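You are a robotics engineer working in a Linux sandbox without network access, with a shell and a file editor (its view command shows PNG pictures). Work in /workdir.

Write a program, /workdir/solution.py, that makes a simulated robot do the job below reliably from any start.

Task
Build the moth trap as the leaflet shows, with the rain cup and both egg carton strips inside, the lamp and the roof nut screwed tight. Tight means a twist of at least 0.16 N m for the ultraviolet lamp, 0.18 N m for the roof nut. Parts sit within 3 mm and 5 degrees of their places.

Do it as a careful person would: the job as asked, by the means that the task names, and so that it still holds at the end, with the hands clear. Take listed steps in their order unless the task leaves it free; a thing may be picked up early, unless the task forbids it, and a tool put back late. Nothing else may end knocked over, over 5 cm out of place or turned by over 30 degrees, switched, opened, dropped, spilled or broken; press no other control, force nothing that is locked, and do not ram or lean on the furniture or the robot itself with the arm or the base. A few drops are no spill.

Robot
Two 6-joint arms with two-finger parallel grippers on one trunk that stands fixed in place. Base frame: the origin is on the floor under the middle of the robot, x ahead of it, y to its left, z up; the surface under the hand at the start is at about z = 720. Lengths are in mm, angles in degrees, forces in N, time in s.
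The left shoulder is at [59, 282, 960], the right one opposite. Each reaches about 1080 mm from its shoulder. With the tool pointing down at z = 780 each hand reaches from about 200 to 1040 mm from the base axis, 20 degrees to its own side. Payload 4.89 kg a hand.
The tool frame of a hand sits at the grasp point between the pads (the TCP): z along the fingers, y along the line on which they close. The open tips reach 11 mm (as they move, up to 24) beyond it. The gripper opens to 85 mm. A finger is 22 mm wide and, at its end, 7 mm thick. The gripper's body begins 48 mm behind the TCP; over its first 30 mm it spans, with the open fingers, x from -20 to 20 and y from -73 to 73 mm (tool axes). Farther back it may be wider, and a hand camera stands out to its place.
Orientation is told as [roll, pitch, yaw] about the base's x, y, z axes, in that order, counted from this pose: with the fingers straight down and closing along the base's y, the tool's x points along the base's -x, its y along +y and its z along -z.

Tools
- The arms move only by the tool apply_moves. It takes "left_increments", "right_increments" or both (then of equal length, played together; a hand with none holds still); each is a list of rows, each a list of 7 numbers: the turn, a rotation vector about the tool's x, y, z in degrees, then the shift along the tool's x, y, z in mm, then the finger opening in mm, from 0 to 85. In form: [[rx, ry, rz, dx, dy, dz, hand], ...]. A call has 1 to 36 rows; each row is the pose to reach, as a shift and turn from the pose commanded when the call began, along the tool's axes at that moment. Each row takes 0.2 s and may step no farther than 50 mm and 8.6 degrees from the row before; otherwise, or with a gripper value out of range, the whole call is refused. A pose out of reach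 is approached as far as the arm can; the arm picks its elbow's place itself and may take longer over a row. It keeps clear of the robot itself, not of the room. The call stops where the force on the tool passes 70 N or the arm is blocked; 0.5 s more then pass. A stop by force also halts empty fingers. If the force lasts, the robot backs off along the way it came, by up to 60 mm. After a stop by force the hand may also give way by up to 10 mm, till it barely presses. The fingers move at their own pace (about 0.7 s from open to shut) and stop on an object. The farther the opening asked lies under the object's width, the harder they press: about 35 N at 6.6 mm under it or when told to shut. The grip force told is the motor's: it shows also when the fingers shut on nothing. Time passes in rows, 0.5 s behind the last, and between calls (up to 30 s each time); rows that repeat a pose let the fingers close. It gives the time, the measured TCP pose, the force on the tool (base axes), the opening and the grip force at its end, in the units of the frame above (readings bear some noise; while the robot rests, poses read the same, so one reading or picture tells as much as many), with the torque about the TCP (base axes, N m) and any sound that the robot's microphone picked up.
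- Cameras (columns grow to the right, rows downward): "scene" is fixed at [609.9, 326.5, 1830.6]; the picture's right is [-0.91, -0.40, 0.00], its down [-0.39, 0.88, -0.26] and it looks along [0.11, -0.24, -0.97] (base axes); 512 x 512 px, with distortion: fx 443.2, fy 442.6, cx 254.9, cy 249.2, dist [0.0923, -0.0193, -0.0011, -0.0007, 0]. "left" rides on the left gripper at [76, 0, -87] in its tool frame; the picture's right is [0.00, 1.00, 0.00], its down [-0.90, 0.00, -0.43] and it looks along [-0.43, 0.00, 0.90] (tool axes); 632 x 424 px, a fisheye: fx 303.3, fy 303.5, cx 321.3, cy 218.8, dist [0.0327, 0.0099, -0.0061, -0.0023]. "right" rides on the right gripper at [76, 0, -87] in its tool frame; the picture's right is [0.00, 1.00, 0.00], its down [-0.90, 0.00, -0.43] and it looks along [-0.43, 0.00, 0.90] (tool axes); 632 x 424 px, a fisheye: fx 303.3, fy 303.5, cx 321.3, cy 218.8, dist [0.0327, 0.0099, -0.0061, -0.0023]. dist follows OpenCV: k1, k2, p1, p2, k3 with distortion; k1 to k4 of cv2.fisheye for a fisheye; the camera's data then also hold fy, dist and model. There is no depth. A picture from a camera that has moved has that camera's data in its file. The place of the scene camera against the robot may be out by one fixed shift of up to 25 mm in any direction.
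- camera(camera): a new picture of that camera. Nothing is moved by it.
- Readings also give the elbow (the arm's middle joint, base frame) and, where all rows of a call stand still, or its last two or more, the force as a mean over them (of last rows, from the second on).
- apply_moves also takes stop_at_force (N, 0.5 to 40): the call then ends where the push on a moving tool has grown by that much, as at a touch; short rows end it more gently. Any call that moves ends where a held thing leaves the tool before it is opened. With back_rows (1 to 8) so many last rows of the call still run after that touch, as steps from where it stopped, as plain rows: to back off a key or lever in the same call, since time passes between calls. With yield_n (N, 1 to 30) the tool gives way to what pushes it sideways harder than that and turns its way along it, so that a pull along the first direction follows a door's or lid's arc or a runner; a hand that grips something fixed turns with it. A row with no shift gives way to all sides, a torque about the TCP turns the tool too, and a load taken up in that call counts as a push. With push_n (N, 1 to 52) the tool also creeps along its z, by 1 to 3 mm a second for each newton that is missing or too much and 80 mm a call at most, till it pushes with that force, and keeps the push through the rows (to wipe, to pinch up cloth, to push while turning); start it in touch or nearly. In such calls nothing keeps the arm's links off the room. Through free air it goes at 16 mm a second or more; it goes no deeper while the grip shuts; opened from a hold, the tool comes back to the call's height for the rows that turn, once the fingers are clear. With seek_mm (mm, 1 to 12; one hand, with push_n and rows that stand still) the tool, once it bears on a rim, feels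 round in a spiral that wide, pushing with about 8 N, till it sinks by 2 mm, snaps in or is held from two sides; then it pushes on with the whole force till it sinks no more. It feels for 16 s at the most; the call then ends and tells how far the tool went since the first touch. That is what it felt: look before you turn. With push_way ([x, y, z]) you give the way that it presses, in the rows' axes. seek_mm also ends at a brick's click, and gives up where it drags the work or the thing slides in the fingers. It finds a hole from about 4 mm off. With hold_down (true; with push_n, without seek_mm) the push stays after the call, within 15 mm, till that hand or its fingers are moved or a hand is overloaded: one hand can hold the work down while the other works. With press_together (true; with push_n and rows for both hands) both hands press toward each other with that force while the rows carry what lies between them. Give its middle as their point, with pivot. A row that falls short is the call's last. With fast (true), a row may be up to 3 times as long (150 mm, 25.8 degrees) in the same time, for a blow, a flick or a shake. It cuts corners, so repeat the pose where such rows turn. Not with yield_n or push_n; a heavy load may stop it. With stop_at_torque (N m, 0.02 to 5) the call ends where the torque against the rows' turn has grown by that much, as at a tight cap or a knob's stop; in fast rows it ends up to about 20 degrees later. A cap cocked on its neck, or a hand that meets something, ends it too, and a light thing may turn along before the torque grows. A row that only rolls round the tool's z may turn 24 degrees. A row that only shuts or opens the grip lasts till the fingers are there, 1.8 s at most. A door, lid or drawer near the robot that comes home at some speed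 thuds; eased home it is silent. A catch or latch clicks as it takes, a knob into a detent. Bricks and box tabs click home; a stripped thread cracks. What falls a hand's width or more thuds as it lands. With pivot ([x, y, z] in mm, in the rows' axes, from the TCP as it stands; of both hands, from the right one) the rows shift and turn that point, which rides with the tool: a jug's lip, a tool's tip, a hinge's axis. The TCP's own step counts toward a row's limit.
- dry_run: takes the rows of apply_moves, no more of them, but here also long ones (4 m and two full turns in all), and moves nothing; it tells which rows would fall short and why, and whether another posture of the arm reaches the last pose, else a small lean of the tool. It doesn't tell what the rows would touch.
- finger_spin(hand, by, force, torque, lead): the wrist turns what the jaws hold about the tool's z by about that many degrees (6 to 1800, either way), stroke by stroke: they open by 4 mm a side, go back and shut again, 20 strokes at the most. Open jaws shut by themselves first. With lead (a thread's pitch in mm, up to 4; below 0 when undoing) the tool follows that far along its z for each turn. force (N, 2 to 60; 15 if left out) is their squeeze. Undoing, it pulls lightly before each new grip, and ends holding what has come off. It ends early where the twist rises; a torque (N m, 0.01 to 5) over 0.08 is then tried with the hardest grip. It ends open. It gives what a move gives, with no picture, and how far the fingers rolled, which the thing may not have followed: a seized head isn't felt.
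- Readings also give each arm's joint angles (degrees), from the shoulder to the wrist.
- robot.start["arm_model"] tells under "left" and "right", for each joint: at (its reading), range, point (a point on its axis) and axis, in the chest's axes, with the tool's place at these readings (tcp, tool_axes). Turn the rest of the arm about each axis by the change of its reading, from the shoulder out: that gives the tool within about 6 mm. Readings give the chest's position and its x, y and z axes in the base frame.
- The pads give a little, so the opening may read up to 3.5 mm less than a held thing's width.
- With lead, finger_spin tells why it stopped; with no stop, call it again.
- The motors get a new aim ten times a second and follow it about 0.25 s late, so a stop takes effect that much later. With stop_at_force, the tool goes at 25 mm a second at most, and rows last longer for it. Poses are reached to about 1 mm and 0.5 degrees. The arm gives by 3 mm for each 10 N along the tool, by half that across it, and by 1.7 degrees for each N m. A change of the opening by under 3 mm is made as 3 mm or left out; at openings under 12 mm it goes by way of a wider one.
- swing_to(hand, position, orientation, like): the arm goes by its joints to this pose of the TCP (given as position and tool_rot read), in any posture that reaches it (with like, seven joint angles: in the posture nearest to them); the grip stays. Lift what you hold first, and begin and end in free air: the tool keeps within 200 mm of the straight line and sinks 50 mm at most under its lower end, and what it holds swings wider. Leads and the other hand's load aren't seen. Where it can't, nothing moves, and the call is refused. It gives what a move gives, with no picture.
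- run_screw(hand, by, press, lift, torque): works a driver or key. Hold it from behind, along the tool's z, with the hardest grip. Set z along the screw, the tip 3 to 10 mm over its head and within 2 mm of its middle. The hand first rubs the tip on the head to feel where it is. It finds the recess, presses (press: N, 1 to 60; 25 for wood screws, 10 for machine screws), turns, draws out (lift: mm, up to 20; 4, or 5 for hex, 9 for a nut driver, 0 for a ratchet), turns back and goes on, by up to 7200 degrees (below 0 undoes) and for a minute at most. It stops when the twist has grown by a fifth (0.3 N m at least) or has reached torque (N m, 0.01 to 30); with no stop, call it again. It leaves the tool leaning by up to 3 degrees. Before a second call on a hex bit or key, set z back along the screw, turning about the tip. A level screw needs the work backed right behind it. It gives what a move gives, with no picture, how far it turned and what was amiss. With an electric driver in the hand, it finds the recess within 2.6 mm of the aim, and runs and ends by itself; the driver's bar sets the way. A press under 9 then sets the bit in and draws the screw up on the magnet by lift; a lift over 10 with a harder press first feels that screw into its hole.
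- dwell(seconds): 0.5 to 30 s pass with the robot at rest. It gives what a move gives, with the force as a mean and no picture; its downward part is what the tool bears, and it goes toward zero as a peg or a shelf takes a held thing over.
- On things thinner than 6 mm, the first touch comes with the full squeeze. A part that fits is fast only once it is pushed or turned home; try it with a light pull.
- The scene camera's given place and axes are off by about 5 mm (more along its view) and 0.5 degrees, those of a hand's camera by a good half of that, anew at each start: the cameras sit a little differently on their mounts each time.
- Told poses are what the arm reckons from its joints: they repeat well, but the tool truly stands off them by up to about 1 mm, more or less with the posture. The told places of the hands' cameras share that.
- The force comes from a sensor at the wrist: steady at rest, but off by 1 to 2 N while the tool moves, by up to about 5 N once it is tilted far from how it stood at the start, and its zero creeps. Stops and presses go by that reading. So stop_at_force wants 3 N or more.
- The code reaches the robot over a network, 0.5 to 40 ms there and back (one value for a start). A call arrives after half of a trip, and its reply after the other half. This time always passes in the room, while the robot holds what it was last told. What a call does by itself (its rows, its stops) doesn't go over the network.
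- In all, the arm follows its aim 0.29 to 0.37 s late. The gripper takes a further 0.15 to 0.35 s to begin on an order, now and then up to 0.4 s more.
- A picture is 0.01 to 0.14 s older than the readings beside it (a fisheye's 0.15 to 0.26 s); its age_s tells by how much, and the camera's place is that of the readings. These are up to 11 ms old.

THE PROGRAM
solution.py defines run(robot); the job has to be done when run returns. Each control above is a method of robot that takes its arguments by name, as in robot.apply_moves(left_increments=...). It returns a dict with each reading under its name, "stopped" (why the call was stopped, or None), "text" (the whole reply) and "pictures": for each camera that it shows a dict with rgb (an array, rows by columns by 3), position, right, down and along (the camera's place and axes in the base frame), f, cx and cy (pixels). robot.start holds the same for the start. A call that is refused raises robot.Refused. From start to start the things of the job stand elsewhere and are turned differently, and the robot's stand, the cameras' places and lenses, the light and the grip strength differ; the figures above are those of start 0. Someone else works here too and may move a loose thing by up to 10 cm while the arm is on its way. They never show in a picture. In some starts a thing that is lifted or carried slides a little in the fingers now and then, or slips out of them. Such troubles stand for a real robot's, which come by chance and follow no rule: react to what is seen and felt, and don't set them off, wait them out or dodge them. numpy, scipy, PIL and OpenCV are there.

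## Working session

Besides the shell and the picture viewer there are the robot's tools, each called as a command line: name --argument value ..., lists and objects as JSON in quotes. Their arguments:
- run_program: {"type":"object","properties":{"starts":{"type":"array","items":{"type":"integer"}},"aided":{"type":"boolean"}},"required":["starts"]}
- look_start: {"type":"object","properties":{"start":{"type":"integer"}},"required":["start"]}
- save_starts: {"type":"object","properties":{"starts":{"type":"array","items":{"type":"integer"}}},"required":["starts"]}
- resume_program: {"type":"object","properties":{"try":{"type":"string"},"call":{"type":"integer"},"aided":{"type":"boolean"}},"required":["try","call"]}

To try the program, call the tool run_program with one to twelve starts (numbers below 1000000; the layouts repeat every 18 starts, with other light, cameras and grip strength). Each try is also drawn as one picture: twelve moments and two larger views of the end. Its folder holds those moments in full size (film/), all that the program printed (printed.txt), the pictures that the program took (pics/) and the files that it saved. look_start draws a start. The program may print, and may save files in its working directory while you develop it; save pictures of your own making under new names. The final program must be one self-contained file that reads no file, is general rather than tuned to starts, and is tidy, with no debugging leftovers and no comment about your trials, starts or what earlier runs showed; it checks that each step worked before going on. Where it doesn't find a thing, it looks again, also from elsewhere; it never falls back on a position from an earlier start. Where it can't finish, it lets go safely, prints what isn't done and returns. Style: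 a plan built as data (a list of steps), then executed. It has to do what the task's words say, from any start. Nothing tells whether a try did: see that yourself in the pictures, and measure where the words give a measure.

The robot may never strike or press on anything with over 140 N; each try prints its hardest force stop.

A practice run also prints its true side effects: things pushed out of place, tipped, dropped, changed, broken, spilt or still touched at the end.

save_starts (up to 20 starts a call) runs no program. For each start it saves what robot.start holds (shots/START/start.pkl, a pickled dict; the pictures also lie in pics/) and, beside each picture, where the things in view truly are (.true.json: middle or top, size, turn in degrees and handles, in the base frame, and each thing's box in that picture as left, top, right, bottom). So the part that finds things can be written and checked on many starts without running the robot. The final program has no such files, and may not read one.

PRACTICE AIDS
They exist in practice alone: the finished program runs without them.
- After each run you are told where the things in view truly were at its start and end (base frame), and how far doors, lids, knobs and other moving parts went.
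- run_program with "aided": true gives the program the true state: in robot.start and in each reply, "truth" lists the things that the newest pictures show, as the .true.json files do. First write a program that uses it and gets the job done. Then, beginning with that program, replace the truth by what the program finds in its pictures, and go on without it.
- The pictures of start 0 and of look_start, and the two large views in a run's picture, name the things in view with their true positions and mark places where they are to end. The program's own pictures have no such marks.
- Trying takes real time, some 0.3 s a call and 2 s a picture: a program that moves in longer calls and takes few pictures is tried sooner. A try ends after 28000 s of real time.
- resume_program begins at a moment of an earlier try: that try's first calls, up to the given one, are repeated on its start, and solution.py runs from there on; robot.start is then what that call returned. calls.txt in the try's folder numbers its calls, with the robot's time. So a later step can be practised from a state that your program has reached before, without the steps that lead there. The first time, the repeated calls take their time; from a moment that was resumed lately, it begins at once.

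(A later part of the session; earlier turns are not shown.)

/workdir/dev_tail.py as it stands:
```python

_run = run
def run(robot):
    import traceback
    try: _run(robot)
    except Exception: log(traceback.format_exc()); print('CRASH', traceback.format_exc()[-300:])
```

View /workdir/v/m.png

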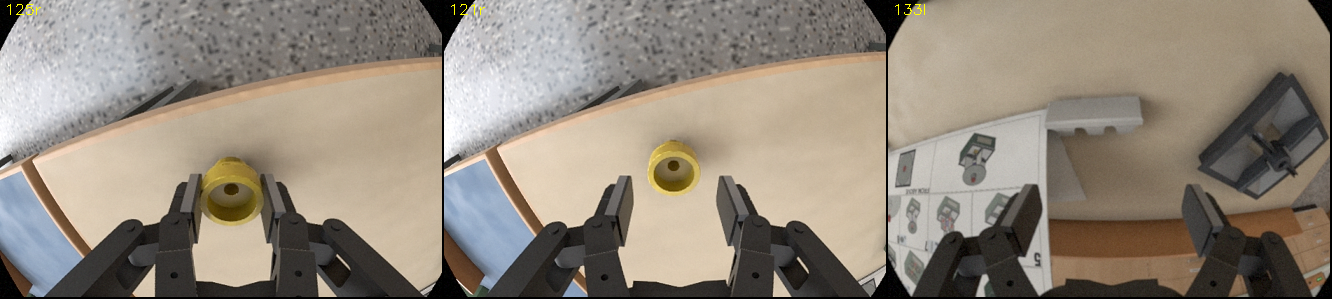

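```bash
cd /workdir; ls; wc -l src/*.py; cat mk.sh; cat lint.py; cat body_far.py
```

```text
__pycache__
best_lens.pkl
body.py
body_cam.py
body_drop.py
body_early.py
body_far.py
body_gap.py
body_inject.py
body_lay.py
body_probe.py
body_rel.py
body_strip.py
cf.py
dev.py
dev_hooks.py
dev_tail.py
e1.py
e2.py
e3.py
e4.py
e5.py
e6.py
e7.py
e8.py
e9.py
ed.py
ev.sh
f1.py
f2.py
f3.py
f4.py
f5.py
feas.py
g1.py
g2.py
g3.py
g4.py
g5.py
g6.py
h1.py
h2.py
lg.sh
lib0.py
lib1.py
lint.py
m2.py
m3.py
m4.py
m5.py
meas.py
mk.sh
mont.py
pics
pm.py
r1.py
r2.py
r3.py
r4.py
r5.py
reach2.py
reg.sh
rel.py
replay.py
rp2.py
runs
s86.pkl
sf.py
sh.py
shots
sm.sh
solution.py
src
src_v10
src_v4
src_v5
src_v6
src_v7
src_v8
src_v8b
src_v9
st.sh
start0
sx.py
t1.py
t100.py
t100b.py
t100c.py
t2.py
t3.py
tune.py
v
vis.py
x1.py
x2.py
y1.py
y10.py
y11.py
y12.py
y13.py
y14.py
y15.py
y2.py
y3.py
y4.py
y5.py
y6.py
y7.py
y8.py
y9.py
z1.py
z10.py
z2.py
z3.py
z4.py
z5.py
z6.py
z7.py
z8.py
z9.py
   481 src/p1_geometry.py
   470 src/p2_vision.py
   152 src/p3_hand.py
   289 src/p4_bench.py
   503 src/p5_handling.py
   220 src/p6_job.py
    94 src/p7_plan.py
  2209 total
#!/bin/bash
cd /workdir; cat src/p*.py dev_hooks.py ${1:-/dev/null} dev_tail.py > solution.py; python -m py_compile solution.py
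import ast,re,collections
s=open('/tmp/final.py').read(); t=ast.parse(s)
words=collections.Counter(re.findall(r'[A-Za-z_]\w*',s))
names=[]
for n in ast.walk(t):
    if isinstance(n,(ast.FunctionDef,ast.ClassDef)): names.append(n.name)
    if isinstance(n,(ast.Import,ast.ImportFrom)): names+=[a.asname or a.name for a in n.names]
for n in t.body:
    if isinstance(n,ast.Assign): names+=[x.id for tg in n.targets for x in ast.walk(tg) if isinstance(x,ast.Name)]
print('unused',[n for n in names if words[n]<2])
for f in ast.walk(t):
    if isinstance(f,ast.FunctionDef):
        st={x.id for x in ast.walk(f) if isinstance(x,ast.Name) and isinstance(x.ctx,ast.Store)}|{a.arg for a in f.args.args}
        ld={x.id for x in ast.walk(f) if isinstance(x,ast.Name) and isinstance(x.ctx,ast.Load)}
        if st-ld-{'_','self'}: print(f.name,st-ld-{'_','self'})
for i,l in enumerate(s.split('\n'),1):
    if len(l)>132: print(i,len(l),l.strip()[:150])
print(re.findall(r'(?i).{20}(?:truth|debug|start \d|trial|open\(|pickle|TODO).{20}',s))

def radial(b, part):
    way = (part.pose[:3, 3] - b.nearest_hand(part.pose).shoulder) * [1, 1, 0]
    return way / np.linalg.norm(way), np.linalg.norm(way)
def put_far(b, part, dist):
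    spots = []
    for hand in b.hands:
        for ang in range(-45, 46, 3):
            spot = upright(*(hand.shoulder[:2] + dist * np.array([math.cos(math.radians(ang)), math.sin(math.radians(ang))])), b.table, 0)
            if b.nearest_hand(spot) is not hand or hand is not b.nearest_hand(part.pose): continue
            for yaw in range(0, 360, 30):
                pts = footprint(part.shape.half, spot @ turn(z=yaw))
                room = min(level_distance(o.shape.half, carried(inverse(o.pose), pts)).min() for o in b.besides(part))
                if room > 20 and b.on_table(footprint(np.array(part.shape.half) * .8, spot @ turn(z=yaw))).min() > 3: spots.append(spot @ turn(z=yaw))
    spots = sorted(spots, key=lambda s: apart(s, part.pose))[:48]
    if not spots: return print('no spot', part.shape.name)
    hand = take(b, part, far_grips(part), Goal(spots))
    if not hand: return print('no grip', part.shape.name)
    lift(hand, 20); put_down(b, hand, Goal(spots)); log('! FAR', part.shape.name, part.pose[:3, 3]); tell(hand, part.shape.name)
    print('far', part.shape.name, part.pose[:2, 3].round())
    part.pose = part.origin = shift(*(-80 * radial(b, part)[0])) @ part.pose
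def slide_far(b, tub):
    way, dist = radial(b, tub)
    for reach in range(1040, 950, -10):
        goal = shift(*((reach - dist) * way)) @ tub.pose
        pts = np.vstack([footprint(TUB.half, s.pose) for s in swept(tub, goal)])
        if min(level_distance(o.shape.half, carried(inverse(o.pose), pts)).min() for o in b.besides(tub)) > 5 and b.on_table(footprint((70, 70), goal)).min() > 3: break
    else: return print('no spot tub')
    hand = take(b, tub, far_grips(tub), Goal([goal]))
    if not hand: return print('no grip tub')
    hand.move(goal @ inverse(hand.grasp), 5, stop_at_force=20); let_go(hand, tub); print('far tub', reach)
    tub.pose = tub.origin = shift(*(-80 * way)) @ goal
_far = far_grips
def run(robot):
    global far_grips
    b = Bench(robot); plan = make_plan()
    carry_out(b, plan.pop(0), recover)
    tub = b.loose(TUB)[0]
    todo = [(slide_far, tub)] if radial(b, tub)[1] > 880 else []
    todo += [(put_far, b.loose(s)[0], d) for s, d in ((NUT, 1040), (STRIP, 1030), (LID, 1030), (ROOF, 1030))]
    for step in todo:
        try: step[0](b, *step[1:])
        except Trouble as t:
            print('inject', t); recover(b)
    if int(b.loose(CUP)[0].pose[0, 3] // 10) % 2:
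        far_grips = lambda part: [] if part.shape in (STRIP, NUT) else _far(part); print('drag only')
    for step in plan:
        if 'vane' in step[0] and ' 1 ' not in step[0]: continue
        if not carry_out(b, step, recover):
            print('FAILED', step[0]); break
    carry_out(b, ('clear', withdraw), unload)
```

```bash
cd /workdir; cat src/p1*.py src/p2*.py
```

```text
"""Builds the moth trap of the leaflet with two arms and their hand cameras.

The parts are found by colour and measured by fitting their edges in the pictures.  The
job is a list of steps (see make_plan); each step is checked, and tried again if it failed.
Lengths are in mm, angles in degrees, forces in N; poses are 4 x 4 matrices in the base frame.
"""
import math
import re
from dataclasses import dataclass, field, replace
from functools import lru_cache
from itertools import product
from typing import Callable, Optional

import cv2
import numpy as np
from scipy.ndimage import binary_fill_holes, gaussian_filter1d
from scipy.spatial.transform import Rotation


class Trouble(Exception):
    """Something did not go as it should; the step may be tried again."""


class Lost(Trouble):
    """A part is not where it should be; it is marked to be looked for."""

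    def __init__(self, part, words):
        super().__init__(f'the {part.shape.name} {words}')
        part.lost = True


class Blocked(Trouble):
    """A hand has met something, which someone may have moved into its way; the place is marked to be looked at."""

    def __init__(self, hand, words):
        super().__init__(f'the {hand.side} hand {words}')
        hand.blocked_at = hand.pose


# ---------------------------------------------------------------- poses

TOOL_DOWN = np.diag([-1.0, 1.0, -1.0, 1.0])


def shift(x=0.0, y=0.0, z=0.0):
    pose = np.eye(4)
    pose[:3, 3] = x, y, z
    return pose


def turn(x=0.0, y=0.0, z=0.0):
    """The turn by a rotation vector."""
    pose = np.eye(4)
    pose[:3, :3] = Rotation.from_rotvec([x, y, z], degrees=True).as_matrix()
    return pose


def nudge(six):
    return shift(*six[:3]) @ turn(*six[3:])


def six_of(pose):
    return np.r_[pose[:3, 3], Rotation.from_matrix(pose[:3, :3]).as_rotvec(degrees=True)]


def inverse(pose):
    back = np.eye(4)
    back[:3, :3] = pose[:3, :3].T
    back[:3, 3] = -pose[:3, :3].T @ pose[:3, 3]
    return back


def carried(pose, points):
    return points @ pose[:3, :3].T + pose[:3, 3]


def upright(x, y, z, yaw):
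    return shift(x, y, z) @ turn(z=yaw)


def tool_pose(x, y, z, yaw, lean=0.0):
    """Fingers down and the camera looking towards yaw; lean tips the fingers that way too."""
    return upright(x, y, z, yaw) @ turn(y=-lean) @ TOOL_DOWN


def yaw_of(pose):
    """Heading of a part's x axis or of a tool, read from the y axis."""
    return math.degrees(math.atan2(-pose[0, 1], pose[1, 1]))


def tilt_of(pose):
    return math.degrees(math.acos(min(1.0, abs(pose[2, 2]))))


def twist_and_tip(tool):
    """A tool's attitude as a turn about the vertical, and the rotation vector that then tips it."""
    axis = np.cross([0, 0, -1], tool[:3, 2])
    tip = axis * tilt_of(tool) / max(1e-9, np.linalg.norm(axis))
    return yaw_of(turn(*-tip) @ tool), tip


def wrap(angle, period=360.0):
    return (angle + period / 2) % period - period / 2


def apart(a, b):
    """Level distance between two poses."""
    return math.hypot(*(a[:2, 3] - b[:2, 3]))


# ---------------------------------------------------------------- shapes of the parts

# An edge sample is a row: point, tangent, outward direction, cue.  A cue tells how the
# inside differs from the outside, as weights on log RGB of which any one may hold.
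ANY, DARK, GREY, GREEN, YELLOW, RED, PURPLE = range(7)
_LIGHT, _COOL = np.full(3, 0.2), np.array([-1.0, 0.0, 1.0])
CUES = np.array([[_LIGHT, -_LIGHT, _COOL / 2, -_COOL / 2],
                 [-_LIGHT * 2] * 4,
                 [_COOL, _COOL, _LIGHT, _LIGHT],
                 [[-1, 1, 0]] * 4,
                 [[0.5, 0.5, -1]] * 4,
                 [[1, -1, 0]] * 4,
                 [[0, -1, 1]] * 4])


def segment(a, b, outward, cue, spacing=3.5):
    a, b = np.array(a, float), np.array(b, float)
    length = np.linalg.norm(b - a)
    count = max(2, round(length / spacing))
    along = (np.arange(count)[:, None] + 0.5) / count
    return np.c_[a + along * (b - a), np.tile(np.r_[(b - a) / length, outward, cue], (count, 1))]


def circle(radius, z, cue):
    angle = np.linspace(0, 2 * np.pi, int(14 + 1.3 * radius), endpoint=False)
    c, s, zero = np.cos(angle), np.sin(angle), 0 * angle
    return np.c_[radius * c, radius * s, zero + z, -s, c, zero, c, s, zero, zero + cue]


def drum_sides(radius, z0, z1, eye, cue):
    """The two straight outlines of an upright cylinder."""
    distance = math.hypot(eye[0], eye[1])
    if distance < 1.6 * radius:
        return np.zeros((0, 10))
    middle, half = math.atan2(eye[1], eye[0]), math.acos(radius / distance)
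    normals = [np.array([math.cos(a), math.sin(a), 0]) for a in (middle - half, middle + half)]
    return np.vstack([segment(radius * n + [0, 0, z0], radius * n + [0, 0, z1], n, cue, 2.5) for n in normals])


def drum_outline(radius, z0, z1, eye, cue):
    """The whole outline of an upright cylinder."""
    top, foot = circle(radius, z1, cue), circle(radius, z0, cue)
    facing = top[:, 6:8] @ eye[:2] > radius
    return np.vstack([top[facing != (eye[2] > z1)], foot[facing != (eye[2] < z0)],
                      drum_sides(radius, z0 + 1, z1 - 1, eye, cue) if z1 - z0 > 5 else top[:0]])


def block_outline(box, eye, cue, trim):
    """The outline of a box (x0, x1, y0, y1, z0, z1), without the last bit at the corners."""
    span = np.reshape(box, (3, 2)).astype(float)
    facing = np.c_[eye < span[:, 0], eye > span[:, 1]]
    edges = [np.zeros((0, 10))]
    for axis, u, v in ((0, 1, 2), (1, 0, 2), (2, 0, 1)):
        for i, j in ((0, 0), (0, 1), (1, 0), (1, 1)):
            if facing[u, i] == facing[v, j] or span[axis, 1] - span[axis, 0] < 3 * trim:
                continue
            ends, outward = np.zeros((2, 3)), np.zeros(3)
            ends[:, axis], ends[:, u], ends[:, v] = span[axis] + [trim, -trim], span[u, i], span[v, j]
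            outward[u], outward[v] = 2 * i - 1, 2 * j - 1
            edges.append(segment(*ends, outward, cue))
    return np.vstack(edges)


def repeated(edges_of, eye, angles):
    """The edges of one sector of a part, turned to each of the angles."""
    out = []
    for angle in angles:
        spin = turn(z=angle)[:3, :3]
        edges = np.vstack(edges_of(spin.T @ eye))
        out.append(np.c_[(edges[:, :9].reshape(-1, 3) @ spin.T).reshape(-1, 9), edges[:, 9]])
    return np.vstack(out)


def tub_edges(eye):
    return block_outline((-89.6, 89.6, -89.6, 89.6, 0, 74), eye, GREEN, 7)


def fence_edges(eye):
    def half(_):
        long_sides = [segment((s * 16, y, 8), (s * 52, y, 8), (0, 1, 0), ANY) for s in (-1, 1) for y in (29.5, 70.5)]
        return long_sides + [segment((s * 57.5, 35, 8), (s * 57.5, 65, 8), (s, 0, 0), ANY) for s in (-1, 1)]
    return repeated(half, eye, (0, 180))


def lid_edges(eye):
    def quarter(e):
        edges = []
        for s in (-1, 1):
            edges.append(segment((78.7, s * 9, 30.3), (78.7, s * 75, 30.3), (-1, 0, 0), DARK, 4.5))
            if e[0] < 88:
                edges.append(segment((91, s * 9, 30.3), (91, s * 87, 30.3), (1, 0, 0), DARK, 6))
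            if s * e[1] < 5:
                edges.append(segment((32, s * 5.4, 45), (70, s * 5.4, 45), (0, s, 0), DARK))
            elif s * e[1] > 9:
                edges.append(segment((32, s * 5.4, 21.3), (55, s * 5.4, 21.3), (0, s, 0), DARK))
        return edges
    hub = circle(16, 56, DARK)
    return np.vstack([repeated(quarter, eye, (0, 90, 180, 270)), hub[hub[:, 6:8] @ eye[:2] < 16],
                      circle(6.9, 56, DARK)])


CONES = (-36, 0, 36)        # where they stand along a strip


def strip_edges(eye):
    from_above = eye[2] > 0.5 * np.linalg.norm(eye)

    def half(e):
        edges = [np.zeros((0, 10))]
        if e[1] > 18 and (from_above or e[2] < 0):
            edges.append(segment((-50, 17.8, 10.3 * from_above), (50, 17.8, 10.3 * from_above), (0, 1, -1), ANY, 5))
        for x in CONES:
            if (e[1] < 8) == (e[2] > 38.5):
                edges.append(segment((x - 7, 8.5, 38.5), (x + 7, 8.5, 38.5), (0, 1, 1), ANY, 2))
            if e[0] < x + 28:
                edges.append(segment((x + 8.8, -7, 38.5), (x + 8.8, 7, 38.5), (1, 0, 1), ANY, 2.5))
            for s in (-1, 1):
                if e[1] > 15 and (s * x <= 0 or not from_above):
                    top, neck, foot = [(x + s * u, v, z) for u, v, z in ((9, 8.8, 37), (11.5, 11.5, 24.4), (16.8, 16.7, 10.3))]
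                    edges += [segment(top, neck, (s, 0, 0), ANY), segment(neck, foot, (s, 0, 0), ANY)]
        return edges
    return np.vstack([block_outline((-55, 55, -17.8, 17.8, 0, 10.3), eye, GREY, 3.5), repeated(half, eye, (0, 180))])


def cup_edges(eye):
    if eye[2] > 70:
        foot = drum_sides(11.9, 2, 15, eye, YELLOW)
    else:
        foot = np.vstack([drum_outline(11.9, 0, 17, eye, YELLOW), circle(3.5, 0, DARK)])
    return np.vstack([drum_outline(17.9, 18, 34, eye, YELLOW), circle(14, 34, DARK), foot])


def nut_edges(eye):
    return np.vstack([drum_outline(13.8, 6, 16, eye, RED), circle(3.2, 16, DARK)])


def roof_edges(eye):
    return np.vstack([drum_outline(80, 0, 3, eye, GREY), circle(17, 20, ANY), drum_sides(17, 6, 18, eye, ANY),
                      circle(3.2, 20, DARK)])


def lamp_edges(eye):
    return np.vstack([drum_sides(12.2, 30, 76, eye, PURPLE), circle(13.9, 92, ANY), circle(13.9, 78.5, ANY),
                      drum_sides(13.9, 80, 91, eye, ANY), circle(12.2, 27.7, ANY), drum_sides(13.9, 14, 26, eye, ANY),
                      drum_sides(2.8, 96, 119, eye, ANY)])


def vane_edges(eye):
    edges = block_outline((-28.5, 28.5, -1.55, 1.55, 0, 96), eye, GREY, 4)
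    edges[edges[:, 5] != 0, 9] = ANY        # its faces may lie in shade
    return edges


def row_edges(eye):
    """The four vanes as they stand in their rack."""
    return np.vstack([vane_edges(eye - [0, y, 0]) + np.r_[0, y, np.zeros(8)] for y in RACK_SLOTS])


def rack_edges(_):
    """The slots and the socket in the rack's top."""
    edges = [circle(7, 24, DARK) + np.r_[0, RACK_SOCKET, np.zeros(8)]]
    for y, s in [(y, s) for y in RACK_SLOTS for s in (-1, 1)]:
        edges += [segment((-26, y + s * 1.9, 24), (26, y + s * 1.9, 24), (0, s, 0), DARK),
                  segment((s * 29.7, y - 1, 24), (s * 29.7, y + 1, 24), (s, 0, 0), DARK, 0.7)]
    return np.vstack(edges)


def pad_edges(_):
    """The pads of the open gripper, in the tool frame."""
    edges = []
    for s in (-1, 1):
        edges += [segment((-10.7, s * 42.55, -20), (-10.7, s * 42.55, 2), (-1, 0, 0), DARK, 1.8),
                  segment((-7, s * 42.55, 10.08), (8, s * 42.55, 10.08), (0, 0, 1), DARK, 1.4),
                  segment((11, s * 43, 6.85), (11, s * 48, 6.85), (0, 0, 1), ANY, 0.6),
                  segment((11, s * 49.17, -3), (11, s * 49.17, 5.5), (0, s, 0), ANY, 1.2),
                  segment((11, s * 44.13, -25), (11, s * 44.13, 5), (0, -s, 0), ANY, 2.6),
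                  segment((11, s * 44.3, -27.12), (11, s * 48.3, -27.12), (0, 0, -1), ANY, 0.7)]
    return np.vstack(edges)


@dataclass
class Grip:
    """How a kind of part is held."""
    width: float                # of the part between the pads
    opening: float              # of the fingers before and after
    squeeze: float              # how far under the width they are sent
    tips: float                 # height of the finger tips on the part
    yaws: tuple = tuple(range(0, 360, 15))
    offsets: tuple = (0,)       # of the fingers from the part's middle, along the line on which they close


@dataclass(eq=False)
class Shape:
    """A kind of part.  Its frame lies in the middle of its foot, with z up."""
    name: str
    edges: Callable             # gives its edge samples, as seen from a point
    solids: list                # boxes (x0, x1, y0, y1, z0, z1) and cylinders (radius, z0, z1)
    half: tuple = (0, 0)        # half its length and width; one number: its radius
    height: float = 0
    period: float = 0           # the turn after which it looks the same; 0: round
    colour: str = 'grey'
    levels: tuple = ()          # heights at which that colour fills its outline
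    stands: float = 0           # how far over the table its foot is at first
    grip: Optional[Grip] = None
    coloured: tuple = ()        # the solids that have the colour, if not all have
    deck: float = 0             # the height of a flat top that other parts can stand on
    proof: float = 0.55         # the share of its edges that a picture must show


def mirrored(*boxes):
    return [b for x0, x1, y0, y1, z0, z1 in boxes for b in (
        (x0, x1, y0, y1, z0, z1), (-x1, -x0, y0, y1, z0, z1), (y0, y1, x0, x1, z0, z1), (y0, y1, -x1, -x0, z0, z1))]


TUB = Shape('tub', tub_edges, mirrored((86, 89, -89, 89, 0, 73.5)), (90, 90), 74, 90, 'green', (4, 72), 0,
            Grip(4, 26, 4, 46, (0, 90, 180, 270), (-88, 88)))
LID = Shape('funnel lid', lid_edges,
            [(15.6, 21, 55.6), (-84, 84, -84, 84, 12, 13)]
            + mirrored((20, 85, -5, 5, 22, 44.6), (80, 90.4, -90.4, 90.4, 27.5, 29.8)),
            (91, 91), 56, 90, 'grey', (28,), 0, Grip(32, 52, 8, 46, (0, 90, 180, 270)))
STRIP = Shape('egg carton strip', strip_edges,
              [(-54, 54, -17, 17, 0.5, 7.5)]
              + [(x - w, x + w, -w, w, 0, z) for x in CONES for w, z in ((7.8, 38), (10.5, 24), (12, 14))],
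              (55, 18), 40, 180, 'grey', (8,), 0, Grip(22.3, 26, 22.3, 30, (90, 270)), proof=0.46)
CUP = Shape('rain cup', cup_edges, [(11.3, 0.5, 19), (17.3, 18.5, 33.5)], (18,), 34, 0, 'yellow', (20, 33), 0, Grip(36, 52, 3, 16))
NUT = Shape('roof nut', nut_edges, [(13.3, 6.5, 15.5)], (14,), 16, 0, 'red', (7, 15), 0, Grip(28, 46, 8, 4.5))
ROOF = Shape('rain roof', roof_edges, [(79.4, 0.3, 2.6), (16.5, 2, 19.6)], (80,), 20, 0, 'grey', (2,), 0,
             Grip(34, 54, 7, 5), deck=3)
LAMP = Shape('ultraviolet lamp', lamp_edges, [(6, 0.5, 13), (13.4, 12.5, 27.3), (11.7, 27, 79), (13.4, 79, 91.6), (2.3, 91, 122)],
             (14,), 122, 0, 'purple', (36, 62), 12, Grip(28, 42, 8, 70), ((12, 28, 78),))
VANE = Shape('vane', vane_edges, [(-28, 28, -1.2, 1.2, 0, 95.5)], (28.5, 1.5), 96, 180, 'grey', (26, 88), 6,
             Grip(3, 22, 3, 58, (0, 180)), proof=0.6)
RACK_SLOTS, RACK_SOCKET = (-36, 6, 48, 90), -88       # where the vanes and the lamp stand along the rack
RACK = Shape('vane rack', rack_edges, [(-35, 35, -109, 109, 0, 23)], (36, 110), 24, 360, deck=24, proof=0.4)
BY_ITS_EDGES = Grip(57, 66, 8, 58, (90, 270))          # how a fallen vane is held
BY_ANY_CONE = replace(STRIP.grip, offsets=CONES)       # how a fallen strip is held,
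PINCHED = Grip(25, 28, 25, 29, (90, 270), (-36, 36))   # how where there is little room beside it,
CROSSWISE = Grip(37, 56, 5, 0)                         # and how where its cones cannot be reached
END_FOR_END = shift(z=VANE.height) @ turn(x=180)       # a vane is the same either way up
ROW = Shape('row of vanes', row_edges, [(-28, 28, y - 1.2, y + 1.2, 0, 95.5) for y in RACK_SLOTS])
FENCES = Shape('fences', fence_edges, TUB.solids)
PADS = Shape('finger pads', pad_edges, [])
< truncated lines 353-699 >
... in the pictures."""
    offset = np.zeros(6)
    for width in [w for w in (24, 16, 12, 8, 8, 5, 5, 3.5) if w <= span] + [2.5, 2.5]:
        matches = [match(view, shape, guess @ nudge(offset), width, others) for view in views]
        terms = [m.slopes(lambda d, m=m: inverse(m.view.pose) @ guess @ nudge(offset + d)) for m in matches]
        misses, slopes = np.concatenate([t[0] for t in terms]), np.vstack([t[1] for t in terms])
        step = robust_step(misses, slopes, width / 2, freedom, offset)
        offset = offset + step
    count = int((np.abs(misses + slopes @ step) < 1.0).sum())
    return Fit(shape, guess @ nudge(offset), sum(m.expected for m in matches), count)


def outline_mask(shape, yaw, margin, size):
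    """The part's outline from above, widened by a margin, on a map of size by size pixels."""
    x, y = (np.indices((size, size)) - size // 2) * CELL
    return (level_distance(shape.half, np.dstack([x, y]) @ turn(z=yaw)[:2, :2]) <= margin).astype(np.float32)


def candidates(views, shape, z, area, count, others):
    """Upright poses with the foot at z where the colours suggest such a part, best first."""
    x, y = np.arange(area[0] + CELL / 2, area[1], CELL), np.arange(area[2] + CELL / 2, area[3], CELL)
    weights, filled = 0, 0
    for view in views:
        seen, coloured = np.min([view.from_above(z + level, area, shape.colour) for level in shape.levels], axis=0)
        eye = view.pose[:3, 3]
        weight = ((1 + ((x[:, None] - eye[0]) ** 2 + (y - eye[1]) ** 2) / (eye[2] - z) ** 2) ** -2).astype(np.float32)
        weights, filled = weights + weight * seen, filled + weight * coloured
    filled = filled / np.maximum(weights, 1e-9)
    empty = (weights > 0) - filled
    size = 2 * int((np.linalg.norm(shape.half) + 24) / CELL) + 1
    yaws = np.arange(0, shape.period, 6.0) if shape.period else [0.0]
    scores = []
    for yaw in yaws:
        core = outline_mask(shape, yaw, 1.0, size)
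        ring = outline_mask(shape, yaw, 18, size) - outline_mask(shape, yaw, 6, size)
        inside, around = [cv2.filter2D(m, -1, k / k.sum(), borderType=cv2.BORDER_CONSTANT)
                          for m, k in ((filled, core), (empty, ring))]
        scores.append(inside * around ** 3)
    best, which = np.max(scores, 0), np.argmax(scores, 0)
    for other in others:
        if not other.fitted or (other.shape is TUB and z < other.pose[2, 3] + 15):
            best[np.hypot(x[:, None] - other.pose[0, 3], y - other.pose[1, 3]) < max(min(other.shape.half), 16) + 6] = 0
    poses = []
    while len(poses) < count and best.max() > 0.06:
        i, j = np.unravel_index(best.argmax(), best.shape)
        poses.append(upright(x[i], y[j], z, yaws[which[i, j]]))
        best[np.hypot(x[:, None] - x[i], y - y[j]) < max(22, 0.8 * max(shape.half))] = 0
    return poses


def share_in_view(view, shape, pose):
    return view.shows(carried(pose, shape.edges(carried(inverse(pose), view.pose[:3, 3]))[:, :3])).mean()


def best_views(views, shape, pose, count):
    """Those views that show the part whole and from near."""
    return sorted(views, key=lambda v: -share_in_view(v, shape, pose) ** 2 / np.linalg.norm((v.pose - pose)[:3, 3]))[:count]


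def detect(views, shape, z, area=FIELD, count=1, others=()):
    """Fits of up to count such parts that stand with their feet at z, best first."""
    fits = []
    for guess in candidates(views, shape, z, area, 2 * count + 2, others):
        chosen = best_views(views, shape, guess, 3)
        tries = [fit(chosen, shape, guess @ shift(*offset), STANDING, 8, others)
                 for offset in ((0, 0), (-7, 0), (7, 0), (0, -7), (0, 7))]
        found = max(tries, key=lambda f: f.support)
        if found.good and apart(found.pose, guess) < 18 and max(share_in_view(v, shape, guess) for v in chosen) > 0.6:
            fits.append(found)
    kept = [other for other in others if other.shape is shape]
    known = len(kept)
    for found in sorted(fits, key=lambda f: -f.score):
        if all(level_distance(shape.half, (inverse(k.pose) @ found.pose)[:3, 3]) > 10 for k in kept):
            kept.append(found)
    return kept[known:known + count]


class Backdrop:
    """A picture cast onto the table's level: 1 where it shows an unknown thing of a part's colour,
    -1 where it shows something else, and 0 where it cannot tell."""
    CELL = 1.25

    def __init__(self, view, shape, table, area, others, bare):
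        seen, coloured = view.from_above(table, area, shape.colour, self.CELL)
        self.eye, self.corner = view.pose[:3, 3], np.array([area[0], area[2], table]) + [self.CELL / 2, self.CELL / 2, 0]
        cells = np.indices(seen[::2, ::2].shape).reshape(2, -1).T * 2 * self.CELL
        points = self.corner + np.c_[cells, np.zeros(len(cells))]

        def as_map(flags):
            return cv2.resize(flags.reshape(seen[::2, ::2].shape).astype(np.float32), seen.shape[::-1])
        known = {other: hidden(self.eye, points, other.pose, grown(other.shape.solids, 2)) for other in others}
        plain = as_map(~np.any(list(known.values()), axis=0) & (bare(points) | (shape.colour != 'grey')))
        if shape.colour == 'grey':
            coloured = coloured * plain
            for tub in [other for other in others if other.shape is TUB]:       # against its green any drab tone tells
                before_tub = hidden(self.eye, points, tub.pose, [(-87, 87, -87, 87, 0, 72)])
                before_tub &= ~np.any([flags for other, flags in known.items() if other is not tub], axis=0)
                coloured = np.maximum(coloured, as_map(before_tub) * view.from_above(table, area, 'drab', self.CELL)[1])
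        self.map = coloured - (seen - coloured) * plain

    def spots(self, size, count):
        """Places on the table where the picture shows most of such a thing, each with how much."""
        heat = cv2.GaussianBlur(self.map.clip(0, 1), (0, 0), size / self.CELL)
        for _ in range(count):
            i, j = np.unravel_index(heat.argmax(), heat.shape)
            yield heat[i, j], self.corner + [i * self.CELL, j * self.CELL, 0]
            cv2.circle(heat, (int(j), int(i)), int(3 * size / self.CELL), 0, -1)

    def cast(self, points, z):
        """Where the lines of sight through the points meet this level."""
        return self.eye + (points - self.eye) * ((self.eye[2] - z) / (self.eye[2] - points[..., 2:]))

    def covered(self, points, floor=-1):
        """The sum of the map, which counts as no less than the floor, over the outline of these points."""
        cells = (self.cast(points, self.corner[2]) - self.corner)[:, :2] / self.CELL
        low = np.maximum(cells.min(0).astype(int), 0)
        patch = self.map[low[0]:max(0, int(cells[:, 0].max()) + 2), low[1]:max(0, int(cells[:, 1].max()) + 2)]
        if not patch.size:
            return 0.0
        outline = cv2.convexHull((16 * (cells - low)[:, ::-1]).astype(np.int32))
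        inside = cv2.fillConvexPoly(np.zeros(patch.shape, np.uint8), outline, 1, cv2.LINE_4, 4)
        return float((np.maximum(patch, floor) * inside).sum())


def poses_by_outline(backdrops, shape, table):
    """Poses, in any attitude, in which the part's outline covers what the backdrops show, best first."""
    random = np.random.default_rng(0)
    hull = corners(shape.coloured or shape.solids)
    middle = (hull.max(0) + hull.min(0)) / 2
    hull, whole = hull - middle, corners(shape.solids) - middle

    def rated(pose):
        pose[2, 3] += max(0, table - carried(pose, whole)[:, 2].min())
        return sum(backdrop.covered(carried(pose, hull)) for backdrop in backdrops), pose

    size = np.ptp(hull, axis=0).mean() / 3
    spots = sorted([(*spot, backdrop) for backdrop in backdrops for spot in backdrop.spots(size, 2)], key=lambda s: -s[0])
    results = []
    for _, spot, backdrop in [spot for spot in spots if spot[0] > 0.12][:4]:
        tries = []
        for attitude in Rotation.random(250, random).as_matrix():
            pose, z = np.eye(4), table - (whole @ attitude[2]).min() + max(0, random.uniform(-60, 60))
            pose[:3, :3], pose[:3, 3] = attitude, backdrop.cast(spot, z)
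            tries.append(rated(pose))
        for best in sorted(tries, key=lambda t: -t[0])[:4]:
            for spread in np.geomspace(1, 0.1, 260):
                change = random.normal(size=6) * spread * [size, size, size, 25, 25, 25] * (random.random(6) < 0.5)
                best = max(best, rated(best[1] @ nudge(change)), key=lambda t: t[0])
            results.append(best)
    return [pose @ shift(*-middle) for _, pose in sorted(results, key=lambda t: -t[0])]


def detect_fallen(views, shape, table, area, others, bare):
    """Fits of a part that may lie in any attitude; bare tells which points are over the table."""
    if shape is VANE:
        return detect_vanes(views, table, others, bare)
    backdrops = [Backdrop(view, shape, table, area, others, bare) for view in views]
    hull = corners(shape.coloured or shape.solids)
    middle = (hull.max(0) + hull.min(0)) / 2
    turns = {STRIP: [turn(x=angle) for angle in range(0, 360, 90)],
             LID: [turn(x=flip) @ turn(z=spin) for flip in (0, 180) for spin in range(0, 90, 15)]}.get(shape, [turn(), turn(x=180)])
    least = 0.25 * np.prod(np.sort(np.ptp(hull, axis=0))[1:]) / Backdrop.CELL ** 2
    fits = []
    for pose, other_way in product(poses_by_outline(backdrops, shape, table)[:8], turns):
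        guess = pose @ shift(*middle) @ other_way @ shift(*-middle)
        if guess[2, 2] > 0 or shape is not LID:
            rough = fit(views, shape, guess, 2 * LOOSE, 8, others)
            if rough.support > 0.3 and sum(b.covered(carried(rough.pose, hull), 0) for b in backdrops) > least * len(views):
                fits.append(fit(views, shape, rough.pose, LOOSE, 5, others))
    return [found for found in fits if found.good and found.count > 60
            and Part(shape, found.pose).bottom > table - 6 and bare(Part(shape, found.pose).middle)]


def poses_by_face(views):
    """Poses in which a vane's face would show as one of the even patches in the views."""
    face = np.array([[-1, 0, 0], [1, 0, 0], [1, 0, 1], [-1, 0, 1]]) * [VANE.half[0], 0, VANE.height]
    for view in views:
        for quad in [np.roll(quad, first, axis=0) for quad in view.even_patches() for first in (0, 1)]:
            _, spins, places, misses = cv2.solvePnPGeneric(face, quad, np.eye(3), None, flags=cv2.SOLVEPNP_IPPE)
            for spin, place, miss in zip(spins, places, misses):
                if miss * view.focal[0] < 5:
                    yield view.pose @ nudge(np.r_[place[:, 0], np.degrees(spin[:, 0])])


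def detect_vanes(views, table, others, bare):
    """Fits of a vane that may lie in any attitude."""
    def possible(pose, leeway):
        vane, face = Part(VANE, pose), carried(pose, lattice((-28, 28), (0, 0), (0, 96), spacing=12))
        borne = vane.bottom < table + leeway or room_around(face - [0, 0, leeway], others) < leeway
        return (borne and vane.bottom > table - leeway and bare(vane.middle)
                and all(np.linalg.norm(vane.middle - other.middle) > 14 for other in others if other.shape is VANE))
    rough = [fit(views, VANE, guess, 2 * LOOSE, 12, others) for guess in poses_by_face(views) if possible(guess, 25)]
    fits = [fit(views, VANE, found.pose, LOOSE, 5, others) for found in rough if found.support > 0.45]
    return [found for found in fits if found.support > 0.78 and found.count > 120 and possible(found.pose, 4)]


def learn_table_colour(views):
    """The commonest warm tone at the table's level is the table's."""
    x, y = np.meshgrid(np.arange(620, 1050, 8.0), np.arange(-450, 550, 8.0))
    points = np.c_[x.ravel(), y.ravel(), np.full(x.size, TABLE_GUESS)]
    tones = []
    for view in views:
        u, v = view.project(points)[view.shows(points)].round().astype(int).T
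        tones.append(view.tones()[v, u])
    tones = np.vstack(tones)
    tone = np.median(tones[tones[:, 0] > np.percentile(tones[:, 0], 35)], axis=0)
    views[0].lens.table_colour = np.median(tones[np.abs(tones[:, 0] - tone[0]) < 0.06], axis=0)


def find_pads(views):
    """A first measure of how one hand's camera sits, from where it shows the open finger pads."""
    lens, prior = views[0].lens, MOUNTING * [1, 1, 1, 0.1, 0.1, 0.1]
    tries = []
    for start in ((0, 0, 0), (0, -4, 0), (0, 4, 0), (-4, 0, 0), (4, 0, 0), (0, 0, -6), (0, 0, 6)):
        lens.error = np.r_[start, 0, 0, 0].astype(float)
        for width in (16, 12, 8, 5, 3.5, 2.5):
            terms = [match(view, PADS, view.tool, width).slopes(
                lambda d, view=view: inverse(view.told @ nudge(lens.error + d)) @ view.tool) for view in views]
            misses, slopes = np.concatenate([t[0] for t in terms]), np.vstack([t[1] for t in terms])
            lens.error = lens.error + robust_step(misses, slopes, width / 2, prior, lens.error)
        tries.append(((np.abs(misses) < 0.7).sum(), lens.error))
    lens.error = max(tries, key=lambda t: t[0])[1]


def calibrate(views, parts, table):
    """Works out how one hand's camera sits, from its finger pads and from parts that it saw from
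    several sides.  Gives the height of the table."""
    lens = views[0].lens
    feet = [upright(*p.pose[:2, 3], table + p.shape.stands, yaw_of(p.pose)) for p in parts]
    prior = np.r_[MOUNTING, np.tile(POSTURE, len(views)), np.tile(STANDING, len(parts)), 3]
    state = np.zeros(len(prior))
    blocks = state[:-1].reshape(-1, 6)      # the camera, each view's posture, each part; then the table
    blocks[0] = lens.error
    for width in (5, 3.5, 2.5, 2, 2):
        rows = []
        for i, view in enumerate(views, 1):
            pads = match(view, PADS, view.tool, width)
            miss, slope = pads.slopes(lambda d: inverse(view.told @ nudge(blocks[0] + d)) @ view.tool)
            rows.append(np.c_[miss, np.ones(len(miss)), slope, np.zeros((len(miss), len(state) - 6))])
            for j, (part, foot) in enumerate(zip(parts, feet), 1 + len(views)):
                def seen(camera=0.0, posture=0.0, place=0.0):
                    eye = view.tool @ nudge(blocks[i] + posture) @ inverse(view.tool) @ view.told @ nudge(blocks[0] + camera)
                    return inverse(eye) @ shift(z=state[-1]) @ foot @ nudge(blocks[j] + place)
                pairs = match(view, part.shape, view.pose @ seen(), width, [p for p in parts if p is not part])
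                if len(pairs.points) >= 12:
                    slope = np.zeros((len(pairs.points), len(blocks), 6))
                    for k, name in ((0, 'camera'), (i, 'posture'), (j, 'place')):
                        miss, slope[:, k] = pairs.slopes(lambda d: seen(**{name: d}))
                    rows.append(np.c_[miss, np.full(len(miss), 0.3), slope.reshape(len(miss), -1), slope[:, j, 2]])
        rows = np.vstack(rows)
        state += robust_step(rows[:, 0], rows[:, 2:], width / 2, prior, state, rows[:, 1])
        lens.error = blocks[0].copy()
    return table + state[-1]
```

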